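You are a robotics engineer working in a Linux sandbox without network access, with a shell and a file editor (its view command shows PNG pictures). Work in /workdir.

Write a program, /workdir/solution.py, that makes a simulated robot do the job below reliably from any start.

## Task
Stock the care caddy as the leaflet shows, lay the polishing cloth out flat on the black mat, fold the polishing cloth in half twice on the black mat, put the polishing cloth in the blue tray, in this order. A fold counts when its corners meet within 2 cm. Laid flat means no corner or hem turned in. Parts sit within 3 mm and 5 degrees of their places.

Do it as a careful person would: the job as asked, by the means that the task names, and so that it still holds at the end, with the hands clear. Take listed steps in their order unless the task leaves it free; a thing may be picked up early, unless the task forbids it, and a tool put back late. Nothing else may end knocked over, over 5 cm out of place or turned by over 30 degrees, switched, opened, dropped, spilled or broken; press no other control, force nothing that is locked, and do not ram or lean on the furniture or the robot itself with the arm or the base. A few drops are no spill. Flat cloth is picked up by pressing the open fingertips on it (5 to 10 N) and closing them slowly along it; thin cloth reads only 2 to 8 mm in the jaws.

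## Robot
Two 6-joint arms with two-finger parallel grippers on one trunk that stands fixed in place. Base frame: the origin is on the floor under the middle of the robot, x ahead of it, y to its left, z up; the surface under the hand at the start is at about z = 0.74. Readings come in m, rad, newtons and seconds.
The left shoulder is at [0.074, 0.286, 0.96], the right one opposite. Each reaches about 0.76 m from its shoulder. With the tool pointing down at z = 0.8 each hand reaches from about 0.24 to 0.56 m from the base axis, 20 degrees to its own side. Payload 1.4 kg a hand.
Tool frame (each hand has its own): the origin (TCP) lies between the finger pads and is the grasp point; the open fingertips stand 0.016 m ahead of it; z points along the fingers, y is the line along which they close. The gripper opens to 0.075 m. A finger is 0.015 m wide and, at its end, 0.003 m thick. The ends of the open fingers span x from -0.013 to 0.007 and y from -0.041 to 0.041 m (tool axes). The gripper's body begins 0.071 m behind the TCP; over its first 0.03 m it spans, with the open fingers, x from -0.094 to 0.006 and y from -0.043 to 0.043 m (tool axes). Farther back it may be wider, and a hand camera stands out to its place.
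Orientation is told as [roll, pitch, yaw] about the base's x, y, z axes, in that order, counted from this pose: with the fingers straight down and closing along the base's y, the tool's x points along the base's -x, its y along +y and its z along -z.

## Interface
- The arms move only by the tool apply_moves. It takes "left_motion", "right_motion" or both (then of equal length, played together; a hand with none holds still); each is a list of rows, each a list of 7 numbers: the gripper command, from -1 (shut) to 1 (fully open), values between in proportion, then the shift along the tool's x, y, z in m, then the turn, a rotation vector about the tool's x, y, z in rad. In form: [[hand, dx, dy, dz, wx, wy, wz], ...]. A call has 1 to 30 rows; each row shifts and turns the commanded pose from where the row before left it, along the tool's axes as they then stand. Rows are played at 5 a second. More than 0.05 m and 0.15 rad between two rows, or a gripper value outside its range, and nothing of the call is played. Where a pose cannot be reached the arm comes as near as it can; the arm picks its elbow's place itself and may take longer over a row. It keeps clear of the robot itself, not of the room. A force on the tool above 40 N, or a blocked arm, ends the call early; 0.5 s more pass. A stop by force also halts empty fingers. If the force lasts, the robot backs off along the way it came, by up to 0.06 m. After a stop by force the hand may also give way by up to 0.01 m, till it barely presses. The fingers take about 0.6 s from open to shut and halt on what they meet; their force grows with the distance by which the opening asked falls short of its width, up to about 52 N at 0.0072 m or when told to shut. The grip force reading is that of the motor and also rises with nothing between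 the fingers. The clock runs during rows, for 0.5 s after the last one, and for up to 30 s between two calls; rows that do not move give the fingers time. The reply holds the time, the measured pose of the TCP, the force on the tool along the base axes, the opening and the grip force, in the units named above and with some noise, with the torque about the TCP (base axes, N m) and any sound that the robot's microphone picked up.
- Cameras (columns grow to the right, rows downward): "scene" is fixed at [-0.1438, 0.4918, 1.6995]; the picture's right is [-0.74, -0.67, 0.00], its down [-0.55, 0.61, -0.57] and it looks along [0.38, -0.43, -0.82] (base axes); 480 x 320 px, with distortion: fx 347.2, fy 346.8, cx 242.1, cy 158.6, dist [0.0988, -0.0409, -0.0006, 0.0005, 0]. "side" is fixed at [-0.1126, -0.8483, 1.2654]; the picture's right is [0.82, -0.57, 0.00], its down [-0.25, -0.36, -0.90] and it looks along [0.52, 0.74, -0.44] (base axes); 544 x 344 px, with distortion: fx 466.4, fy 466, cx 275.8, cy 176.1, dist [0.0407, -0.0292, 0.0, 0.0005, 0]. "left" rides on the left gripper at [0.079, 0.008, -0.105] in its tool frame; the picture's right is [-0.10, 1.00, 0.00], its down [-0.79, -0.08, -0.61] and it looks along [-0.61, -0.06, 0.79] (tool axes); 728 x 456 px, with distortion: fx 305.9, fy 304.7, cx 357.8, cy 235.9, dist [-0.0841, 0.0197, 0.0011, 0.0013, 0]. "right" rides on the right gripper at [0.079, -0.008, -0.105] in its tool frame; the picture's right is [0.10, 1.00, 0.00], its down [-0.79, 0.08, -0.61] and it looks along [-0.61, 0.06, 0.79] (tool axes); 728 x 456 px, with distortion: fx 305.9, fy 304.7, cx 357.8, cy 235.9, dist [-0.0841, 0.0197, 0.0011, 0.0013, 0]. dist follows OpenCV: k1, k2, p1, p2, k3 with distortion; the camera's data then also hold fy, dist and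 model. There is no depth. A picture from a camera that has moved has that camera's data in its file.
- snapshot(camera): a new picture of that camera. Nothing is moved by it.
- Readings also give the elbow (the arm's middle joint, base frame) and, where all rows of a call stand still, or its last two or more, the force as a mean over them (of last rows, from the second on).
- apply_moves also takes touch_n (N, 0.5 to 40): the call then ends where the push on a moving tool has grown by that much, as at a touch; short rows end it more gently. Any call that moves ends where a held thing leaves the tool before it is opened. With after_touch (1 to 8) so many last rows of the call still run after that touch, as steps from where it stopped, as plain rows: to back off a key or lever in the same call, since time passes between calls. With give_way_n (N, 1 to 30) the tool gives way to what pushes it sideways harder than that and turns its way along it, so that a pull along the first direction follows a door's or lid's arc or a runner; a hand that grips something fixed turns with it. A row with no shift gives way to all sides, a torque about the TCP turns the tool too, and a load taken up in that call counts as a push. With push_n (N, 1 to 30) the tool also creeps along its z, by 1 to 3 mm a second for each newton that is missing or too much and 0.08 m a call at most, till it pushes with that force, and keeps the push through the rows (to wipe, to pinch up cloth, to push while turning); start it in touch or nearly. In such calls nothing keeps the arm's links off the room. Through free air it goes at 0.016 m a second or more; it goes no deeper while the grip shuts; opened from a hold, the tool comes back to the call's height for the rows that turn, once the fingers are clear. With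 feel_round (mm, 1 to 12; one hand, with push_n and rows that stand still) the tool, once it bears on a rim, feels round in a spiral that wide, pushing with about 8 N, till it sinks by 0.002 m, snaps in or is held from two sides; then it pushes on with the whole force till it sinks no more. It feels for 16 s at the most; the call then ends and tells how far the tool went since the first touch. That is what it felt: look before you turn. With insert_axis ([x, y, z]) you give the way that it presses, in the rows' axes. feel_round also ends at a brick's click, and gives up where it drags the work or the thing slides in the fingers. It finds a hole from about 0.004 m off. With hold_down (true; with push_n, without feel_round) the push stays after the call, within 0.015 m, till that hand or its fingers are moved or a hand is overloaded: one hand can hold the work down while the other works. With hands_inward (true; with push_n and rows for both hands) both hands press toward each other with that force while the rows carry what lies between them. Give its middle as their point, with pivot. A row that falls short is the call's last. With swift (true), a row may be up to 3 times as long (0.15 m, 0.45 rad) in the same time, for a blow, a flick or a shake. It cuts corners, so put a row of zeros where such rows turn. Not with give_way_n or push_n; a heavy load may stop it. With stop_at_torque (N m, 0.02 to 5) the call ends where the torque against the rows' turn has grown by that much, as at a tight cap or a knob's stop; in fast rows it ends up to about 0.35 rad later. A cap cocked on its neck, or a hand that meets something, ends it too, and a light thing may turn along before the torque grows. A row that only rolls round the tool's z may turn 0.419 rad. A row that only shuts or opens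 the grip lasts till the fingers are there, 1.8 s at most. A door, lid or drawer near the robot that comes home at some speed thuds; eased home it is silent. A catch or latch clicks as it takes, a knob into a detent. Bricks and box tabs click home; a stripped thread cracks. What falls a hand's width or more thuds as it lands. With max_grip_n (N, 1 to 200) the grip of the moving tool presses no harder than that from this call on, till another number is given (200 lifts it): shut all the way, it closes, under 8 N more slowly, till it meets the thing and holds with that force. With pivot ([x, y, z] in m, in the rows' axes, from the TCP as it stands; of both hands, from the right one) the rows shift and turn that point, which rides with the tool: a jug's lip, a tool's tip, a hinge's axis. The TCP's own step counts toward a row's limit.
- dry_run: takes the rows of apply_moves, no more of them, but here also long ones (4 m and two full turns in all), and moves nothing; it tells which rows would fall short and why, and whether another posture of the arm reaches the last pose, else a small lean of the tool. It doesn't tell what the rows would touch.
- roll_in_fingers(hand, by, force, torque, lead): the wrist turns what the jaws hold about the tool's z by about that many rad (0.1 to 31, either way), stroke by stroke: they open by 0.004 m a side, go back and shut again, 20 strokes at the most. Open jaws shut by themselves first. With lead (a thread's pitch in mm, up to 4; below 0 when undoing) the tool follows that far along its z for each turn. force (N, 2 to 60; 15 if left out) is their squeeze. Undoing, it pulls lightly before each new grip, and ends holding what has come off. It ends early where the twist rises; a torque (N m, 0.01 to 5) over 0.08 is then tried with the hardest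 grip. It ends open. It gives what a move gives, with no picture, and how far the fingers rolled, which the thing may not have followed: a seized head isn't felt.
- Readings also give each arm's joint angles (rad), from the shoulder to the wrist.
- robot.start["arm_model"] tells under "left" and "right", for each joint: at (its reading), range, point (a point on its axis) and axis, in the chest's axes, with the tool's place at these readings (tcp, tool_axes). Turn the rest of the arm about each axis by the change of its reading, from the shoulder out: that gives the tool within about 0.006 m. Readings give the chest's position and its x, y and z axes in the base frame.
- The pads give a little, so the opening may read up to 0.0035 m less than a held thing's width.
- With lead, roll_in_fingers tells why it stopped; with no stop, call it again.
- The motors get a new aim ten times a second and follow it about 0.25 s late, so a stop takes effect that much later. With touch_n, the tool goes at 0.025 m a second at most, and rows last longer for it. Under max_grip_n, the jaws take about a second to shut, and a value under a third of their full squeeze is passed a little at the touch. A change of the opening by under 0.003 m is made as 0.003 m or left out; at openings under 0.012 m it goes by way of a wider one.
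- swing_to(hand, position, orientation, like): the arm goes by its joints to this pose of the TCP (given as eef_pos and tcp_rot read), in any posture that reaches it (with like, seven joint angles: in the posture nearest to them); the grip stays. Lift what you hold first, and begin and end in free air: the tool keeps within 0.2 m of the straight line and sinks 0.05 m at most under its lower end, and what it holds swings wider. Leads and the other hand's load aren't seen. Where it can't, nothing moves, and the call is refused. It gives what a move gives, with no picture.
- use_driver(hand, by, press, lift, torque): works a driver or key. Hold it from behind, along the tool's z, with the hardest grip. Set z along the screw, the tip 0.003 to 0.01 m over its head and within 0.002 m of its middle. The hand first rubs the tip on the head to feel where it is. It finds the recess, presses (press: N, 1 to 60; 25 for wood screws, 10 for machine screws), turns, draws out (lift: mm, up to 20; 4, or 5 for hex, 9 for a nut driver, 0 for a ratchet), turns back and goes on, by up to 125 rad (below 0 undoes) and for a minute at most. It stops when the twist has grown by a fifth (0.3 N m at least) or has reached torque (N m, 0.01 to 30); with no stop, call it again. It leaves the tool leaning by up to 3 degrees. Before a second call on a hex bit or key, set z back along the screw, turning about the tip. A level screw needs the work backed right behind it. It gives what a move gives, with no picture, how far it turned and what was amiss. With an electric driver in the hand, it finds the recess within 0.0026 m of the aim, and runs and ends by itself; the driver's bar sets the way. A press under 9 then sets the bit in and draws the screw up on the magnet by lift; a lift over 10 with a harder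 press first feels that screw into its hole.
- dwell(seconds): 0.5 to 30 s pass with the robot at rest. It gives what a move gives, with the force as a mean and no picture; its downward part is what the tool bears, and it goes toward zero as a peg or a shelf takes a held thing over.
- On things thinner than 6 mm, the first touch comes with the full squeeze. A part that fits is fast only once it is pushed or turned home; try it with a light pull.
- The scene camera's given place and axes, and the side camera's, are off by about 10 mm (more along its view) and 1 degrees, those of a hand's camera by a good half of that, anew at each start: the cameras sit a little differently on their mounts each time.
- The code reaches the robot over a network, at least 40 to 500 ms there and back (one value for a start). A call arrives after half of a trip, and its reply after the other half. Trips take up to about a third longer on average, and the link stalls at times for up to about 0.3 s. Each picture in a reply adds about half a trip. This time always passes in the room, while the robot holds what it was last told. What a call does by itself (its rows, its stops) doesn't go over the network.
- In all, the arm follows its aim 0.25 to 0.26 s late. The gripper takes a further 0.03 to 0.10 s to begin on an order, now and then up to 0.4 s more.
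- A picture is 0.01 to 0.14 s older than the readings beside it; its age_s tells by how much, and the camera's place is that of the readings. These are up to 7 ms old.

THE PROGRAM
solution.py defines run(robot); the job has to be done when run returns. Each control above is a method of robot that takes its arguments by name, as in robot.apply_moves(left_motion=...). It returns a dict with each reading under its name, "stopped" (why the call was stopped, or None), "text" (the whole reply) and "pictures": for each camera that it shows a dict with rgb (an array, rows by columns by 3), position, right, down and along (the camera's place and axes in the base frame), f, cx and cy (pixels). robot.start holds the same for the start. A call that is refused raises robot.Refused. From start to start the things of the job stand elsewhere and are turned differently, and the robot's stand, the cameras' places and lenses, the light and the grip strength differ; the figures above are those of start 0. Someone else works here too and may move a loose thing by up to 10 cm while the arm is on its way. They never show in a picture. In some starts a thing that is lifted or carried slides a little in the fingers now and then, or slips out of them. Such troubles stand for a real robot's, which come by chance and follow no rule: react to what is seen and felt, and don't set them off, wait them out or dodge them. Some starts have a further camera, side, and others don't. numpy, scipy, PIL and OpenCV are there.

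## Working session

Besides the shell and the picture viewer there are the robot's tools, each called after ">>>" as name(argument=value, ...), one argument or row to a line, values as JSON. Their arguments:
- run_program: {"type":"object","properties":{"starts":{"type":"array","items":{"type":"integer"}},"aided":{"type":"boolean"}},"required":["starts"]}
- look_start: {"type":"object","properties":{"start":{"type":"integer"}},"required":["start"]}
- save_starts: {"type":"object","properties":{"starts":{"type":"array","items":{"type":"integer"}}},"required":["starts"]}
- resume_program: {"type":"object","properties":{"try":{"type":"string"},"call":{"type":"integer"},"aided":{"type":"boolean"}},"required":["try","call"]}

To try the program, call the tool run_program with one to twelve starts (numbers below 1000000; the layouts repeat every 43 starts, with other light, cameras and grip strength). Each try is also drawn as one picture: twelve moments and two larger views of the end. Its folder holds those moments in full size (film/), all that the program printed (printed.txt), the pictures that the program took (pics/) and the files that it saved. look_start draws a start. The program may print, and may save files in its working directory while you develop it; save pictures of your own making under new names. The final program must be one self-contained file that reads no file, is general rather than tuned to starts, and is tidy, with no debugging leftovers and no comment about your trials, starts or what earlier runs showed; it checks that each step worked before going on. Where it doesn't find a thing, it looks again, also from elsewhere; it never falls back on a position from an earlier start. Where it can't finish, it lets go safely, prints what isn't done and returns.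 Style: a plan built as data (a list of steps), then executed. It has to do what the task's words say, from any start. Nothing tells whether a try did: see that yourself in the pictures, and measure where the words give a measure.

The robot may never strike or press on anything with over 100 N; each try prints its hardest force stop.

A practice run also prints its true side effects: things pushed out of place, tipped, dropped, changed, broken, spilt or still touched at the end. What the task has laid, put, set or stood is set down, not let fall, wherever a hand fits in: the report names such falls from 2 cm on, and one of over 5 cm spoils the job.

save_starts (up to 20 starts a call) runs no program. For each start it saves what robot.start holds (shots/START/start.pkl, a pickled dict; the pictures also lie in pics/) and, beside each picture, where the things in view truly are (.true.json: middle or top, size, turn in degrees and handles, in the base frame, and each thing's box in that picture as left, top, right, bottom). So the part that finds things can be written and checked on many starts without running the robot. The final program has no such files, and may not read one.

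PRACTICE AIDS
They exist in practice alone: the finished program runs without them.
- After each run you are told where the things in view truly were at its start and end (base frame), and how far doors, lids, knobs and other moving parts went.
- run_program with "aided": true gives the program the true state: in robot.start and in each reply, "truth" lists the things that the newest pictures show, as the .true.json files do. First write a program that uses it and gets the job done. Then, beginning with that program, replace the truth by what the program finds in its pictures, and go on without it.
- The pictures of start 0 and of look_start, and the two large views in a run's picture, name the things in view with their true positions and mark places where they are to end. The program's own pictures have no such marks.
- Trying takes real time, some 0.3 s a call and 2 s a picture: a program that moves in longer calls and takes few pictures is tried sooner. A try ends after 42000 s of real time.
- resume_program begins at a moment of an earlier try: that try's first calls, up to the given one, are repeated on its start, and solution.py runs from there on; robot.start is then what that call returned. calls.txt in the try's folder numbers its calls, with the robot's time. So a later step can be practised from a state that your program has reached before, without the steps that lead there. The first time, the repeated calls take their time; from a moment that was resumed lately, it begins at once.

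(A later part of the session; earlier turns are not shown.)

View /workdir/view/a.png

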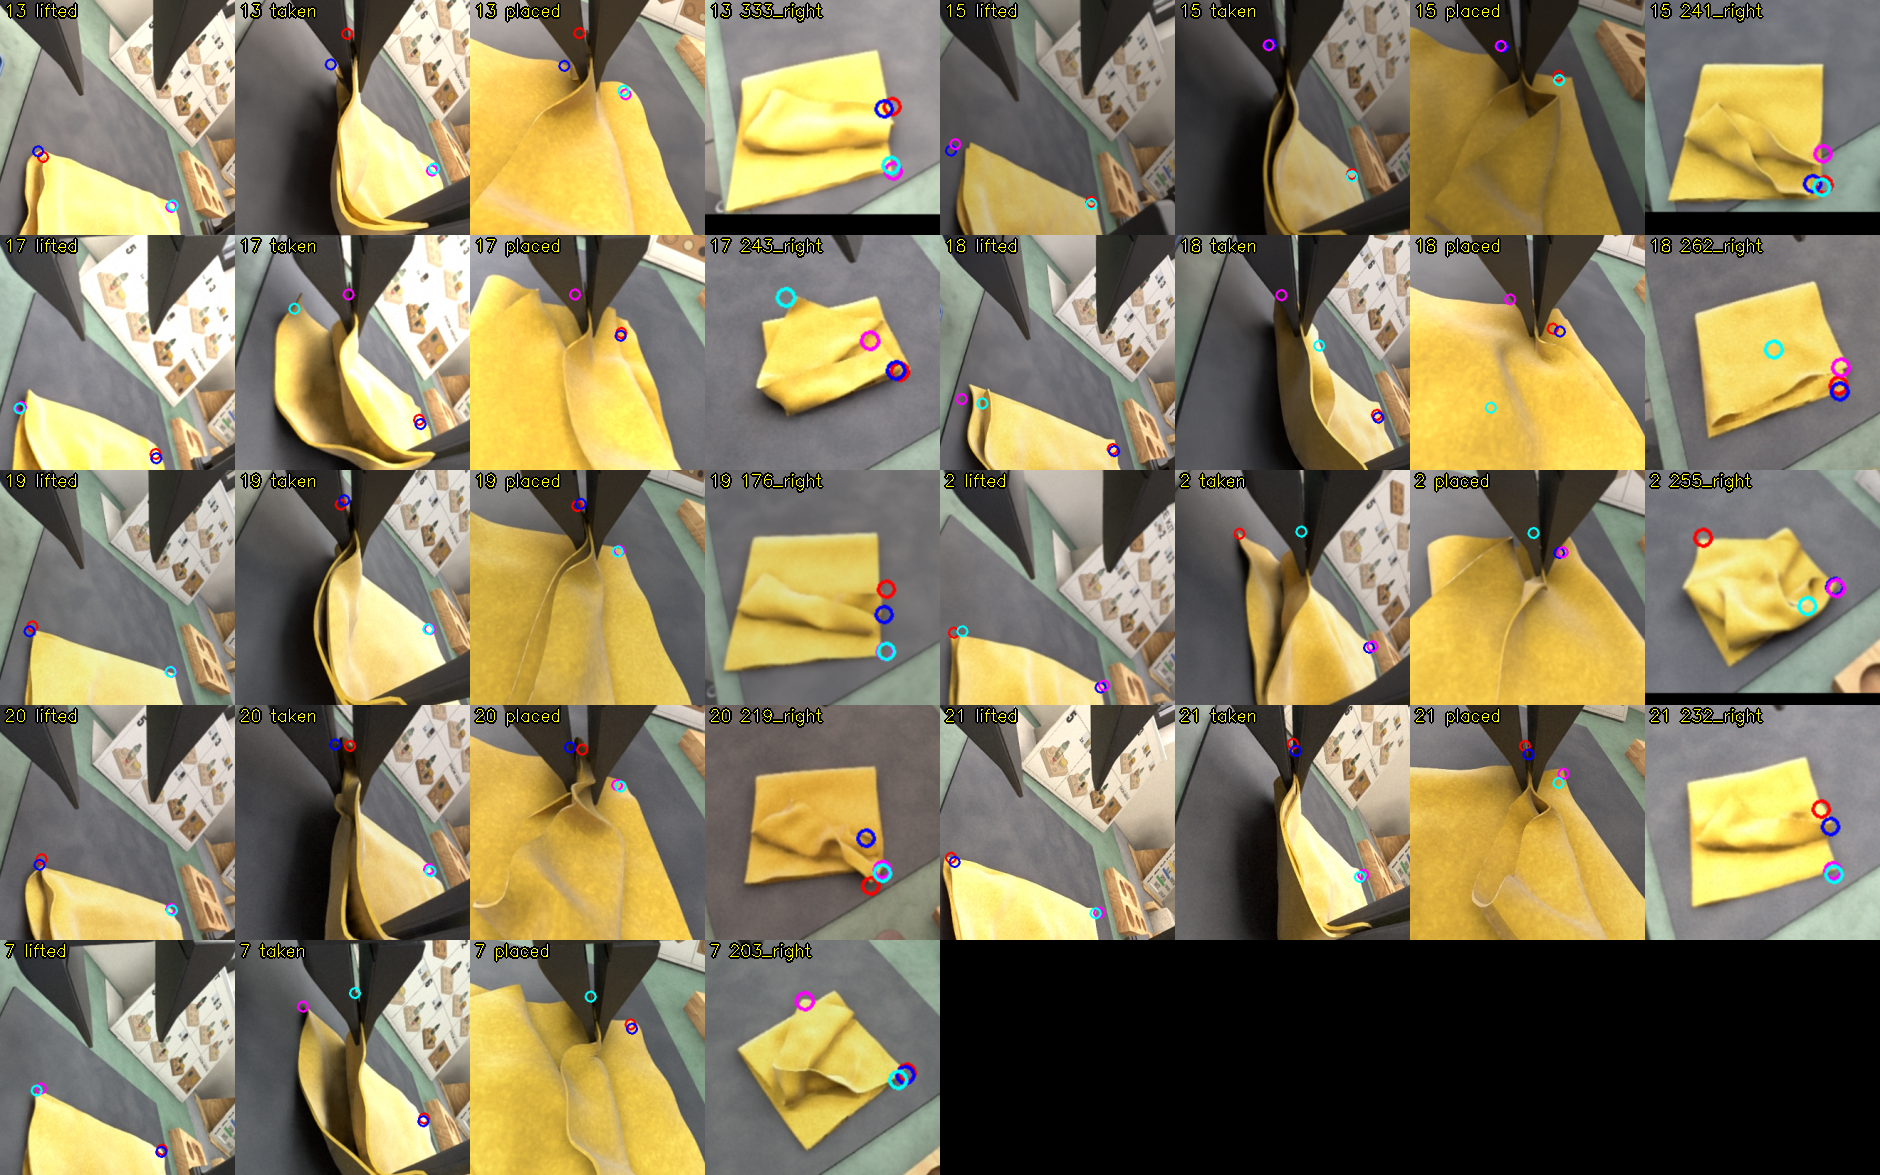

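```bash
cd /workdir && grep -l "def edge1\|def p2\|def p3" dev/*.py; for f in edge1 p2; do awk "/^def $f\(/{p=1;print;next} /^def /{p=0} p" $(grep -l "def $f(" dev/*.py | head -1) | cut -c1-220 | head -22; done; grep -E "ST|ERR" runs/133_start5/log.txt | cut -c1-170 | head -12; grep -E "ST" runs/127_start4/log.txt runs/128_start4/log.txt | cut -c1-170 | head
```

```text
dev/x_p.py
dev/x_r.py
def edge1(h, ci, bite, W=40, g=10, F=7.0, roll=2, keep=0.0, stages=(0.55, 0.25), rise=0, lean=None):
    """edge pinch across the near or far hem at corner ci"""
    cell, quad = h.cell, h.quad; side = h.CORNER_HANDS[ci]; hand = h.hands[side]; name = f'{ci} b{bite} W{W} g{g}'; bite, W, g = bite/1000, W/1000, g/1000
    ahead = level(quad.yaw); along = -hand.sign*np.cross(UP, ahead); way = 1 if ci in (0, 3) else -1; inward = way*ahead; B = np.array([inward, along, UP])
    corner = at_height(quad.corners[ci], MAT_Z)
    def pose_for(corner, roll, lean): return facing(corner + (g + 0.0025)*along + (bite + 0.0025 - W/2)*inward, ahead, -hand.sign*math.pi/2, way*R(roll), lean)
    lean = next(l for l in np.radians([0, 8, 16, 24, 32]) if min(cell.room_at(side, raised(pose_for(corner, r, l), z), W) for r in (roll, roll - rise) for z in (0, 0.04)) > 0.002) if lean is None else R(lean)
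    h.hover({side: pose_for(corner, roll, lean)}, W, 0.06)
    cloth = h.close_up(side, corner, 0.12); seen = cloth.corner(corner, quad.inwards[ci]); tip = cloth.outermost(corner, -quad.inwards[ci])
    say('EDGE', name, 'lean', round(math.degrees(lean)), 'seen', None if seen is None else I(B @ (seen - corner)), 'tip', None if tip is None else I(B @ (tip - corner)))
    corner = at_height(tip if tip is not None else corner, MAT_Z); pose = pose_for(corner, roll, lean); k0 = corners(); i = np.argmin(np.linalg.norm(k0 - corner, axis=1))
    h.press({side: pose}, F); g0 = hand.goal; t0 = cell.tips(side); tag('st ' + name); cell.look(side); last = W
    for share in stages + (0,):
        ws = np.linspace(last, share*W, max(2, round((last - share*W)/0.006)) + 1)[1:]; last = share*W
        cell.rig.play({side: [(shifted(g0, keep*(W - w)/2*inward), grip_for(w)) for w in ws]})
        tag(f'st {share}'); cell.look(side); say('   w', I(hand.width*10), f'corner {i}', I(B @ (corners()[i] - k0[i])), 'tips', I(B @ (cell.tips(side) - t0)), 'F', hand.force)
    cell.move({side: raised(pose, 0.025)}, speed=0.1, persist=True); tag('st up'); cell.look(side); say('   up', I(B @ (corners()[i] - k0[i] - cell.tips(side) + t0)), 'w', I(hand.width*10))
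    cell.move({side: raised(pose, 0.008)}, speed=0.1, persist=True); cell.set_grips({side: grip_for(0.02)}, 2); cell.shift({side: -0.03*inward}, speed=0.08); h.lift_off([side]); tag('do')
def p2(h, e=1, side='left', W=42, edge=7, F=10.0, lean=10, aside=0, high=0.6, lead=35, short=17, zend=11, op=44, wipe=70, zs=8, stop=0, slack=0.12, more=()):
    cell, quad, R = h.cell, h.quad, math.radians
    W, edge, aside = [v/1000 for v in (W, edge, aside)]; lean = R(lean)
    ends = [at_height(quad.corners[i].mean(axis=0), MAT_Z) for i in ([2, 3], [0, 1])][::e]; inward = unit(ends[1] - ends[0]); ahead = level(quad.yaw); B = np.array([ahead, inward, UP])
    inset = edge + W/2; point = ends[0] + inset*inward; pose = page(point, inward, 0.0, lean)
    h.hover({side: pose}, W, 0.09)
    right, left, out = h.reaches(h.close_up(side, quad.middle, 0.2), point, inward); say('   aim', I([right, left, out]))
    point = point + (left - right)/2*np.cross(UP, inward) + (inset - out)*inward + aside*ahead; pose = with_tips_at(point, pose[:3, :3]); hem = point - (inset - 0.005)*inward
    watch(h, side, 'aim', B, hem)
    h.press({side: pose}, F); watch(h, side, 'press', B, hem)
    hand = h.hands[side]; g0 = hand.goal
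    cell.rig.play({side: [(shifted(g0, (W - w)/2*inward*0.5), grip_for(w)) for w in np.linspace(W, 0.006, 6)[1:]] + [(shifted(g0, W/4*inward), -1.0)]})
    cell.move({side: raised(shifted(pose, W/4*inward), 0.015)}, {side: -1.0}, speed=0.1, persist=True); watch(h, side, 'shut', B)
    if stop == 1 or not h.holds(side): return
    mid = at_height(hem + 0.139*inward, MAT_Z + 0.005); L = 0.139 - 0.02
    last = mid + (0.139 - short/1000)*inward + (zend/1000 - 0.005)*UP
    def fit(p, want):
        rolls = want + np.radians(np.arange(0, 120, 5)); ps = page(p, inward, rolls, lean)
        i = np.argmax(cell.room_at(side, ps, 0.01) > 0.003); _STATE.setdefault('rolls', []).append(round(math.degrees(rolls[i]))); return ps[i]
    def arc(t):
        t = R(t); r = L*(1 - slack*math.sin(2*t)**2) if t < math.pi/2 else L
        return fit(mid + r*(high*math.sin(t)*UP - math.cos(t)*inward), min(0, math.pi/2 - t - R(lead))*min(1, (math.pi - t)*1.5))
[126 t233.5 r11] STATE Sr open 0.99 area 0.0807 sides [286,286,279,281] fill 0.969 dent 3 yaw -1 off [7,-1] miss [0,3,1,2] blunt [3,4,3,2] true [-13,7,9,-6] z [1,1,1,1]
[211 t365.3 r556] STATE Fr open 0.98 area 0.0808 sides [289,284,275,285] fill 0.952 dent 2 yaw -5 box [288,295] mat 1 MEET {} z [1,1,1,1]
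runs/127_start4/log.txt:[261 t346.6 r7] STATE Fr open 0.5 area 0.0423 sides [144,292,144,290] fill 0.972 dent 2 yaw -2 box [148,294] mat 1 MEET {21:4,30:5} z [9,1,1,7]
runs/127_start4/log.txt:[264 t350.9 r14]    ST aim 0:[73,279,9] 1:[67,1,1] 2:[65,-3,1] 3:[69,282,7] w [42,75]
runs/127_start4/log.txt:[269 t356.2 r41]    ST press 0:[73,279,9] 1:[67,1,1] 2:[65,-3,1] 3:[69,282,7] w [42,75]
runs/127_start4/log.txt:[272 t359.3 r63]    ST shut 0:[68,236,-1] 1:[57,-32,-9] 2:[60,-37,-11] 3:[64,243,-4] w [2,75]
runs/127_start4/log.txt:[274 t362.3 r84]    ST top 0:[67,114,-68] 1:[60,-10,-27] 2:[90,-101,-77] 3:[62,122,-71] w [2,75]
runs/127_start4/log.txt:[276 t365.3 r107]    ST placed 0:[66,12,-7] 1:[62,-23,2] 2:[101,-113,-13] 3:[62,17,-9] w [2,75]
runs/127_start4/log.txt:[278 t371.9 r170]    ST open 0:[64,2,-6] 1:[66,-29,6] 2:[112,-117,-10] 3:[60,6,-7] w [44,75]
runs/127_start4/log.txt:[281 t375.0 r196]    ST wiped 0:[58,38,-5] 1:[56,6,5] 2:[100,-84,-10] 3:[54,42,-7] w [44,75]
runs/127_start4/log.txt:[285 t380.4 r221] STATE Gr open 0.3 area 0.0240 sides [216,132,136,218] fill 0.746 dent 70 yaw -9 box [178,181] mat 0 MEET {10:32,21:101,30:6,31:3
runs/128_start4/log.txt:[261 t346.6 r7] STATE Fr open 0.5 area 0.0424 sides [144,292,144,291] fill 0.973 dent 2 yaw -2 box [148,294] mat 1 MEET {21:4,30:5} z [9,1,1,7]
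```

```bash
cd /workdir; wc -l src/*; cat src/l_folding.py
```

```text
   170 src/a_base.py
   187 src/b_motion.py
   202 src/c_view.py
   213 src/d_landmarks.py
   106 src/e_calibration.py
    87 src/e_room.py
   242 src/f_cell.py
   143 src/g_cloth_sight.py
   251 src/h_cloth_hands.py
   153 src/i_part_sight.py
   425 src/j_stocking.py
   272 src/k_spreading.py
   240 src/l_folding.py
    73 src/m_plan.py
  2764 total


def rolled(axes, toward, roll):
    """These axes, tipped so that the fingers point that way by this angle, or by each of several."""
    return rot(np.multiply.outer(roll, np.cross(toward, UP))) @ axes


class Folding(Spreading):
    """Folding the flat cloth twice, and putting it away."""

    # The way of the fingers as they lay the doubled cloth down, as (distance before the end, height, roll).
    LAYING = [(0.215, 0.18, 0.35), (0.215, 0.14, 0.7), (0.13, 0.11, 0.7), (0.07, 0.07, 0.6), (0.03, 0.032, 0.5), (0.0, 0.012, 0.4)]
    HEMS, HEM_WIDTH, HEM_INSET = {"left": [2, 3], "right": [0, 1]}, 0.038, 0.017
    EDGE_ROLL, JAWS = 1.05, 0.045

    def is_halved(self):
        quad = self.quad
        return self.on_mat() and quad.fill > 0.93 and 0.13 < quad.box.min() < 0.156 and 0.275 < quad.size[1] < 0.3

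    def is_bundle(self):
        """Whether the cloth has about the shape that two folds give it."""
        return 0.015 < self.seen.area < 0.024 and self.quad.fill > 0.78 and self.quad.box.max() < 0.18

    def is_quartered(self):
        return self.is_bundle() and self.on_mat() and self.quad.fill > 0.92 and self.quad.box.max() < 0.153

    def in_tray_axes(self, points):
        return apply(inverse(level_frame(self.cell.tray.place)), points)[..., :2]

    def is_over_tray(self):
        return self.is_bundle() and np.abs(self.in_tray_axes(self.seen.middle)).max() < 0.07

    def is_in_tray(self):
        return self.is_bundle() and np.abs(self.in_tray_axes(self.seen.outline)).max() < Tray.half[0] + 0.003

    def edge_middle(self, side, near, inward):
        """The middle of the cloth's edge near a point, from a close picture."""
        cloth, across = self.close_up(side, near + 0.04 * inward, 0.2), np.cross(UP, inward)
        offsets = cloth.outline[cloth.free] - near
        depth, aside = offsets @ inward, offsets @ across
        edge = (np.abs(aside) < 0.045) & (np.abs(depth) < 0.045)
        start = np.median(depth[edge]) if edge.sum() > 10 else np.nan
        ends = [(np.abs(depth - start - 0.05) < 0.028) & (sign * aside > 0.03) for sign in (-1, 1)]
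        if min(end.sum() for end in ends) < 15:
            raise Hindered("the cloth is not where it was seen")
        right, left = [np.polyfit(depth[end] - start, aside[end], 1)[1] for end in ends]
        return at_height(near + start * inward + (left + right) / 2 * across, MAT_Z)

    def let_slip(self, sides, way, wipe=0.038):
        """Opens the fingers a little, and draws them off the cloth's edge so that they lay it flat."""
        self.cell.set_grips(dict.fromkeys(sides, grip_for(0.018)), 3)
        self.cell.shift(dict.fromkeys(sides, wipe * way), speed=0.06)
        self.lift_off(sides)

    def hem_tracks(self, side, hem):
        """Tracks on which a hand lifts the cloth by the middle of a side hem, and lays it down square to the robot."""
        cell, quad, sign = self.cell, self.quad, self.hands[side].sign
        inward = level(quad.yaw - sign * math.pi / 2)
        point = at_height(hem + self.HEM_INSET * inward, MAT_Z)
        end = np.array([max(self.middle[0] - 0.135, 0.31), self.best_place()[1] + sign * (apart(point, quad.middle) + 0.005), MAT_Z])
        stations = [(point + rise * UP, quad.yaw, 0.0) for rise in (0.07, 0.13, 0.18)]
        stations += [(end + [back, 0, rise], 0.0, roll) for back, rise, roll in self.LAYING]
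        tracks = []
        for askew, lean in itertools.product((0.0, 0.2, 0.4), (0.15, 0.27, 0.0)):
            turn = -sign * (math.pi / 2 - askew)
            first = with_tips_at(point, tool_axes(quad.yaw + turn, lean))
            if cell.room_at(side, first, self.HEM_WIDTH) > 0.002:
                poses = [cell.leaning(side, spot, rolled(tool_axes(yaw + turn, lean), level(0.0), roll), width=0.01) for spot, yaw, roll in stations]
                if not any(pose is None for pose in poses):
                    tracks.append(Track(side, Grasp(point, inward), 3 * askew + abs(lean - 0.15), [first] + poses))
        return tracks

    def pinch_hems(self, tracks):
        """Each hand pinches its hem in the middle; one that misses tries again."""
        self.hover({track.side: track.poses[0] for track in tracks}, self.HEM_WIDTH, 0.11)
        for _ in range(3):
            poses = {}
            for track in tracks:
                middle = self.edge_middle(track.side, track.grasp.point, track.grasp.inward)
                poses[track.side] = with_tips_at(middle + self.HEM_INSET * track.grasp.inward, track.poses[0][:3, :3])
            held = self.pinch(poses, self.HEM_WIDTH, self.FORCE, 0.022)
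            tracks = [track for track in tracks if track.side not in held]
            if not tracks:
                return
            self.cell.move({track.side: self.cell.above(track.side, track.poses[0], 0.09) for track in tracks},
                           {track.side: grip_for(self.HEM_WIDTH) for track in tracks}, rest=2)
        raise Hindered("the cloth did not come up in the fingers")

    def fold_once(self):
        """Both hands lift the cloth by the middles of its side hems, and lay it down with the fold toward the robot."""
        team = self.pick(self.teams({side: self.hem_tracks(side, self.quad.corners[self.HEMS[side]].mean(axis=0)) for side in SIDES}, 8))
        self.pinch_hems(team); stage(self, SIDES, 'pinched')
        spare = (apart(*[self.cell.tips(side) for side in SIDES]) - apart(*[track.grasp.point for track in team])) / 2
        ways = {track.side: [shifted(pose, -spare * track.grasp.inward) for pose in track.poses[1:]] for track in team}
        for a, b in itertools.pairwise([0] + STOPS + [9]): self.carry({s: w[a:b] for s, w in ways.items()}); stage(self, SIDES, f'lay{b}')
        self.let_slip(SIDES, level(math.pi))

    def tilted(self, points, inward, roll, leans=(0.17, 0.35, 0.0, 0.52, -0.17), width=0.02):
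        """The left hand's axes, rolled toward inward by as nearly this much as it can, with which it can be at all these points."""
        changes, leans = np.radians(np.arange(-45, 61, 5)), np.array(leans)
        axes = np.array([rolled(tool_axes(heading(inward) + math.pi / 2, lean), inward, roll + changes) for lean in leans])
        fitting = np.all([self.cell.room_at("left", with_tips_at(point, axes), width) > 0.003 for point in np.atleast_2d(points)], axis=0)
        if not fitting.any():
            raise Hindered("the hands cannot get at the cloth there")
        costs = np.abs(changes) + 0.6 * np.abs(leans - leans[0])[:, None]
        return axes[fitting][np.argmin(costs[fitting])]

    def sight_corner(self, side, i):
        """A corner of the cloth, as this hand's camera shows it from where it is."""
        near = self.quad.corners[i]
        corner = self.close_up(side, near, 0.12).corner(near, self.quad.inwards[i], 0.033)
        if corner is None:
            raise Hindered("the cloth is not where it was seen")
        say('   corner', i, I(corner - near), 'less truth', nearest_truth(corner))
        return at_height(corner, MAT_Z)

    @staticmethod
    def astride(edge, axes, width):
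        """The pose with these axes whose lower fingertip is at this point."""
        return with_tips_at(edge - (width / 2 + 0.003) * axes[:, 1], axes)

    def lift_fold(self, ahead, inward):
        """The right hand pinches the fold near the cloth's left end, and holds it up, leaning out of the left hand's way."""
        cell, yaw, offset = self.cell, heading(-inward), INSET * inward + 0.013 * ahead
        point = at_height(self.quad.corners[3] + offset, MAT_Z)
        axes = tool_axes(yaw, np.nan_to_num(self.on_table("right", point, [yaw], 0.036)[0], nan=0.7))
        self.hover({"right": with_tips_at(point, axes)}, 0.036, 0.09)
        if not self.pinch({"right": with_tips_at(self.sight_corner("right", 3) + offset, axes)}, 0.036, self.FORCE, 0.015):
            raise Hindered("the cloth did not come up in the fingers")
        stage(self, ['right'], 'pinched')
        cell.move({"right": with_tips_at(at_height(cell.tips("right"), MAT_Z + 0.045) + 0.008 * ahead, tool_axes(yaw, 0.75))}, speed=0.08, rest=1)

    def take_corner(self, ahead, inward, lean):
        """The left hand's lower finger goes under the lifted edge and along it to the far corner, where the hand shuts on both layers."""
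        cell, near = self.cell, at_height(self.quad.corners[2], MAT_Z + 0.005)
        leans = lean + np.array([0, -0.17, 0.17, -0.35])
        axes = self.tilted([near - back * ahead + depth * inward + 0.022 * UP for back in (0.03, 0.08) for depth in (-0.01, 0.035)], inward, self.EDGE_ROLL, leans, self.JAWS)
        cell.travel({"left": self.astride(near - 0.02 * ahead - 0.035 * inward + 0.085 * UP, axes, self.JAWS)}, {"left": self.JAWS}, rest=1)
        tag('st lifted'); corner = self.tip_in(self.close_up("left", near), near, ahead - inward); tag('do')
        say('   tip', I(corner - near), 'less truth', nearest_truth(corner), 'axes', axes[:, 2].round(2))
        edge = at_height(corner, MAT_Z + 0.004) - BESIDE * ahead
        entry = edge - ((edge - cell.tips("right")) @ ahead - 0.04) * ahead
        cell.move({"left": [self.astride(entry - 0.03 * inward + rise * UP, axes, self.JAWS) for rise in (0.04, 0.002)]}, speed=0.12, rest=1)
        cell.move({"left": [self.astride(point + DEEP * inward, axes, self.JAWS) for point in (entry, edge + 0.004 * UP)]}, speed=0.06, rest=1)
        cell.set_grips({"left": -1.0}, 6); stage(self, ['left'], 'taken')
        return edge

    @staticmethod
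    def arc(hinge, inward, reach, degrees):
        """Points on the way of a flap's end round its hinge, low enough to leave the rest of the cloth lying."""
        angles = np.radians(degrees)[:, None]
        return hinge + reach * (0.6 * np.sin(angles) * UP - np.cos(angles) * (1 - 0.12 * np.sin(np.minimum(2 * angles, math.pi)) ** 2) * inward)

    def turn_flap(self, hinge, ahead, inward, lean):
        """Both hands, leaning apart, carry the flap over by its corners; then the right one lets go."""
        cell = self.cell
        far = self.arc(hinge, inward, 0.126, [25, 45, 65, 85, 105, LAST])
        near = self.arc(at_height(cell.tips("right"), MAT_Z + 0.012) + (0.142 - INSET) * inward - BACK * ahead, inward, 0.128 - INSET, [28, 45, 65, 90, 115, LAST + 15])
        self.carry({"left": [with_tips_at(point, self.tilted(point, inward, roll, lean + np.array([0, -0.17, 0.17])))
                             for point, roll in zip(far, (0.95, 0.8, 0.7, 0.7, 0.7, 0.7))],
                    "right": [with_tips_at(point, tool_axes(heading(-inward), LEANS)) for point in near]}, 0.1)
        stage(self, ['right'], 'over')
        cell.set_grips({"right": grip_for(0.04)}, 3)
        cell.shift({"right": 0.08 * inward + 0.02 * UP}, speed=0.1, persist=True)
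        stage(self, ['right'], 'unrolled')
        cell.travel({"right": cell.home("right")})
        if not self.holds("left"):
            raise Hindered("the cloth's edge did not come between the fingers")

    def fold_again(self):
        """Both hands turn the halved cloth's left half over onto the other, like a page."""
        ahead, inward = level(self.quad.yaw), level(self.quad.yaw - math.pi / 2)
        landing = 0.014 * UP - (BESIDE + SHRINK) * ahead - SHORT * inward
        axes = self.tilted(at_height(self.quad.corners[1], MAT_Z) + landing + 0.012 * inward, inward, ROLL)
        lean = math.asin(axes[:, 2] @ ahead)
        self.lift_fold(ahead, inward)
        hinge = self.take_corner(ahead, inward, lean) + 0.139 * inward
        self.mem = dict(hinge=hinge, axes=axes, ahead=ahead, inward=inward, lean=lean); checkpoint(self.cell, self); del self.mem
        self.finish(hinge, landing, axes, ahead, inward, lean)

    def finish(self, hinge, landing, axes, ahead, inward, lean):
        self.turn_flap(hinge, ahead, inward, lean)
        self.carry({"left": [with_tips_at(self.cell.tips("left"), axes)]}); stage(self, ["left"], 'top')
        end = self.sight_corner("left", 1) + landing
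        self.carry({"left": [with_tips_at(end + rise * UP - back * inward, axes) for back, rise in ((0.012, 0.025), (0.003, 0.01), (0, 0))]}, 0.1)
        self.cell.rig.trim(["left"]); stage(self, ["left"], 'placed')
        release(self, ahead, inward)

    def take_edge(self, edge, inward):
        """Slides the left hand's lower finger under the folded cloth's rounded edge, while the other comes straight down on it."""
        cell = self.cell
        axes = self.tilted([edge + depth * inward + 0.022 * UP for depth in (-0.01, 0.025)], inward, self.EDGE_ROLL, width=self.JAWS)
        over, before = [self.astride(edge - back * inward + rise * UP, axes, self.JAWS) for back, rise in ((0.03, 0.04), (0.02, 0.0))]
        cell.travel({"left": over}, {"left": self.JAWS})
        cell.move({"left": before}, speed=0.12, rest=1)
        stage(self, ["left"], 'before')
        slant, widths = abs(axes[:, 1] @ inward), np.linspace(self.JAWS, 0, 8)
        poses = [self.astride(edge + (UNDER - STROKE * slant * width) * inward - 0.002 * UP, axes, width) for width in widths]
        cell.move({"left": poses[0]}, speed=0.06, rest=1); stage(self, ["left"], 'under')
        cell.rig.play({"left": [(cell.arms["left"].reading_for(pose), grip_for(width)) for pose, width in zip(poses, widths)]})
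        cell.set_grips({"left": -1.0}); stage(self, ["left"], 'shut')
        if not self.holds("left"):
            cell.move({"left": over}, {"left": grip_for(self.JAWS)})
            raise Hindered("the cloth's edge did not come between the fingers")

    def find_tray(self):
        view = self.cell.look_at("left", self.cell.tray.place, 0.04, 0.26)
        self.cell.tray = self.cell.find(Tray, "left", [view], ndimage.binary_dilation(view.cached(clothiness) > 0.7, iterations=4))
        return view

    def find_in_tray(self):
        view = self.find_tray()
        self.seen = self.look_round(at_height(self.cell.tray.place, MAT_Z), [view])
        if self.seen.area < 0.006 or not self.seen.free.all():
            return self.find()
        self.quad = Quad(self.seen)

    def centre_in_tray(self):
        middle = at_height(self.cell.tray.place, MAT_Z)
        off = (self.seen.middle - middle) * [1, 1, 0]
        self.drag(["left"], self.seen.middle - 0.035 * unit(off), -off)

    def put_away(self):
        """The left hand takes the folded cloth by its second fold, and draws it over the rim into the tray."""
        cell, quad = self.cell, self.quad
        self.find_tray()
        inward, beside = level(quad.yaw - math.pi / 2), (quad.corners[3] - quad.corners[2]) / 2
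        point = at_height(quad.corners[2] + beside, MAT_Z + 0.01)
        self.hover({"left": with_tips_at(point, self.tilted(point, inward, 0.0))}, 0.07, 0.09)
        fold = self.sight_corner("left", 2) + beside
        along = level(wrap(cell.tray.place[2], math.pi / 2) + math.pi / 2)
        end = at_height(cell.tray.place, MAT_Z) + 0.06 * along
        stations = [(fold + 0.02 * inward + 0.045 * UP, inward, 0.9)] + [(end - back * along + rise * UP, -along, roll) for back, rise, roll in (
            (0.15, 0.055, 0.6), (0.05, 0.05, 0.3), (0.0, 0.03, 0.2), (0.0, 0.018, 0.2))]
        way = [with_tips_at(point, self.tilted(point, toward, roll)) for point, toward, roll in stations]
        self.take_edge(fold, inward)
        self.carry({"left": way[:2]}, 0.1); stage(self, ["left"], 'rim')
        self.carry({"left": way[2:]}, 0.1); stage(self, ["left"], 'in')
        cell.set_grips({"left": grip_for(0.03)}, 3)
        self.lift_off(["left"])
```

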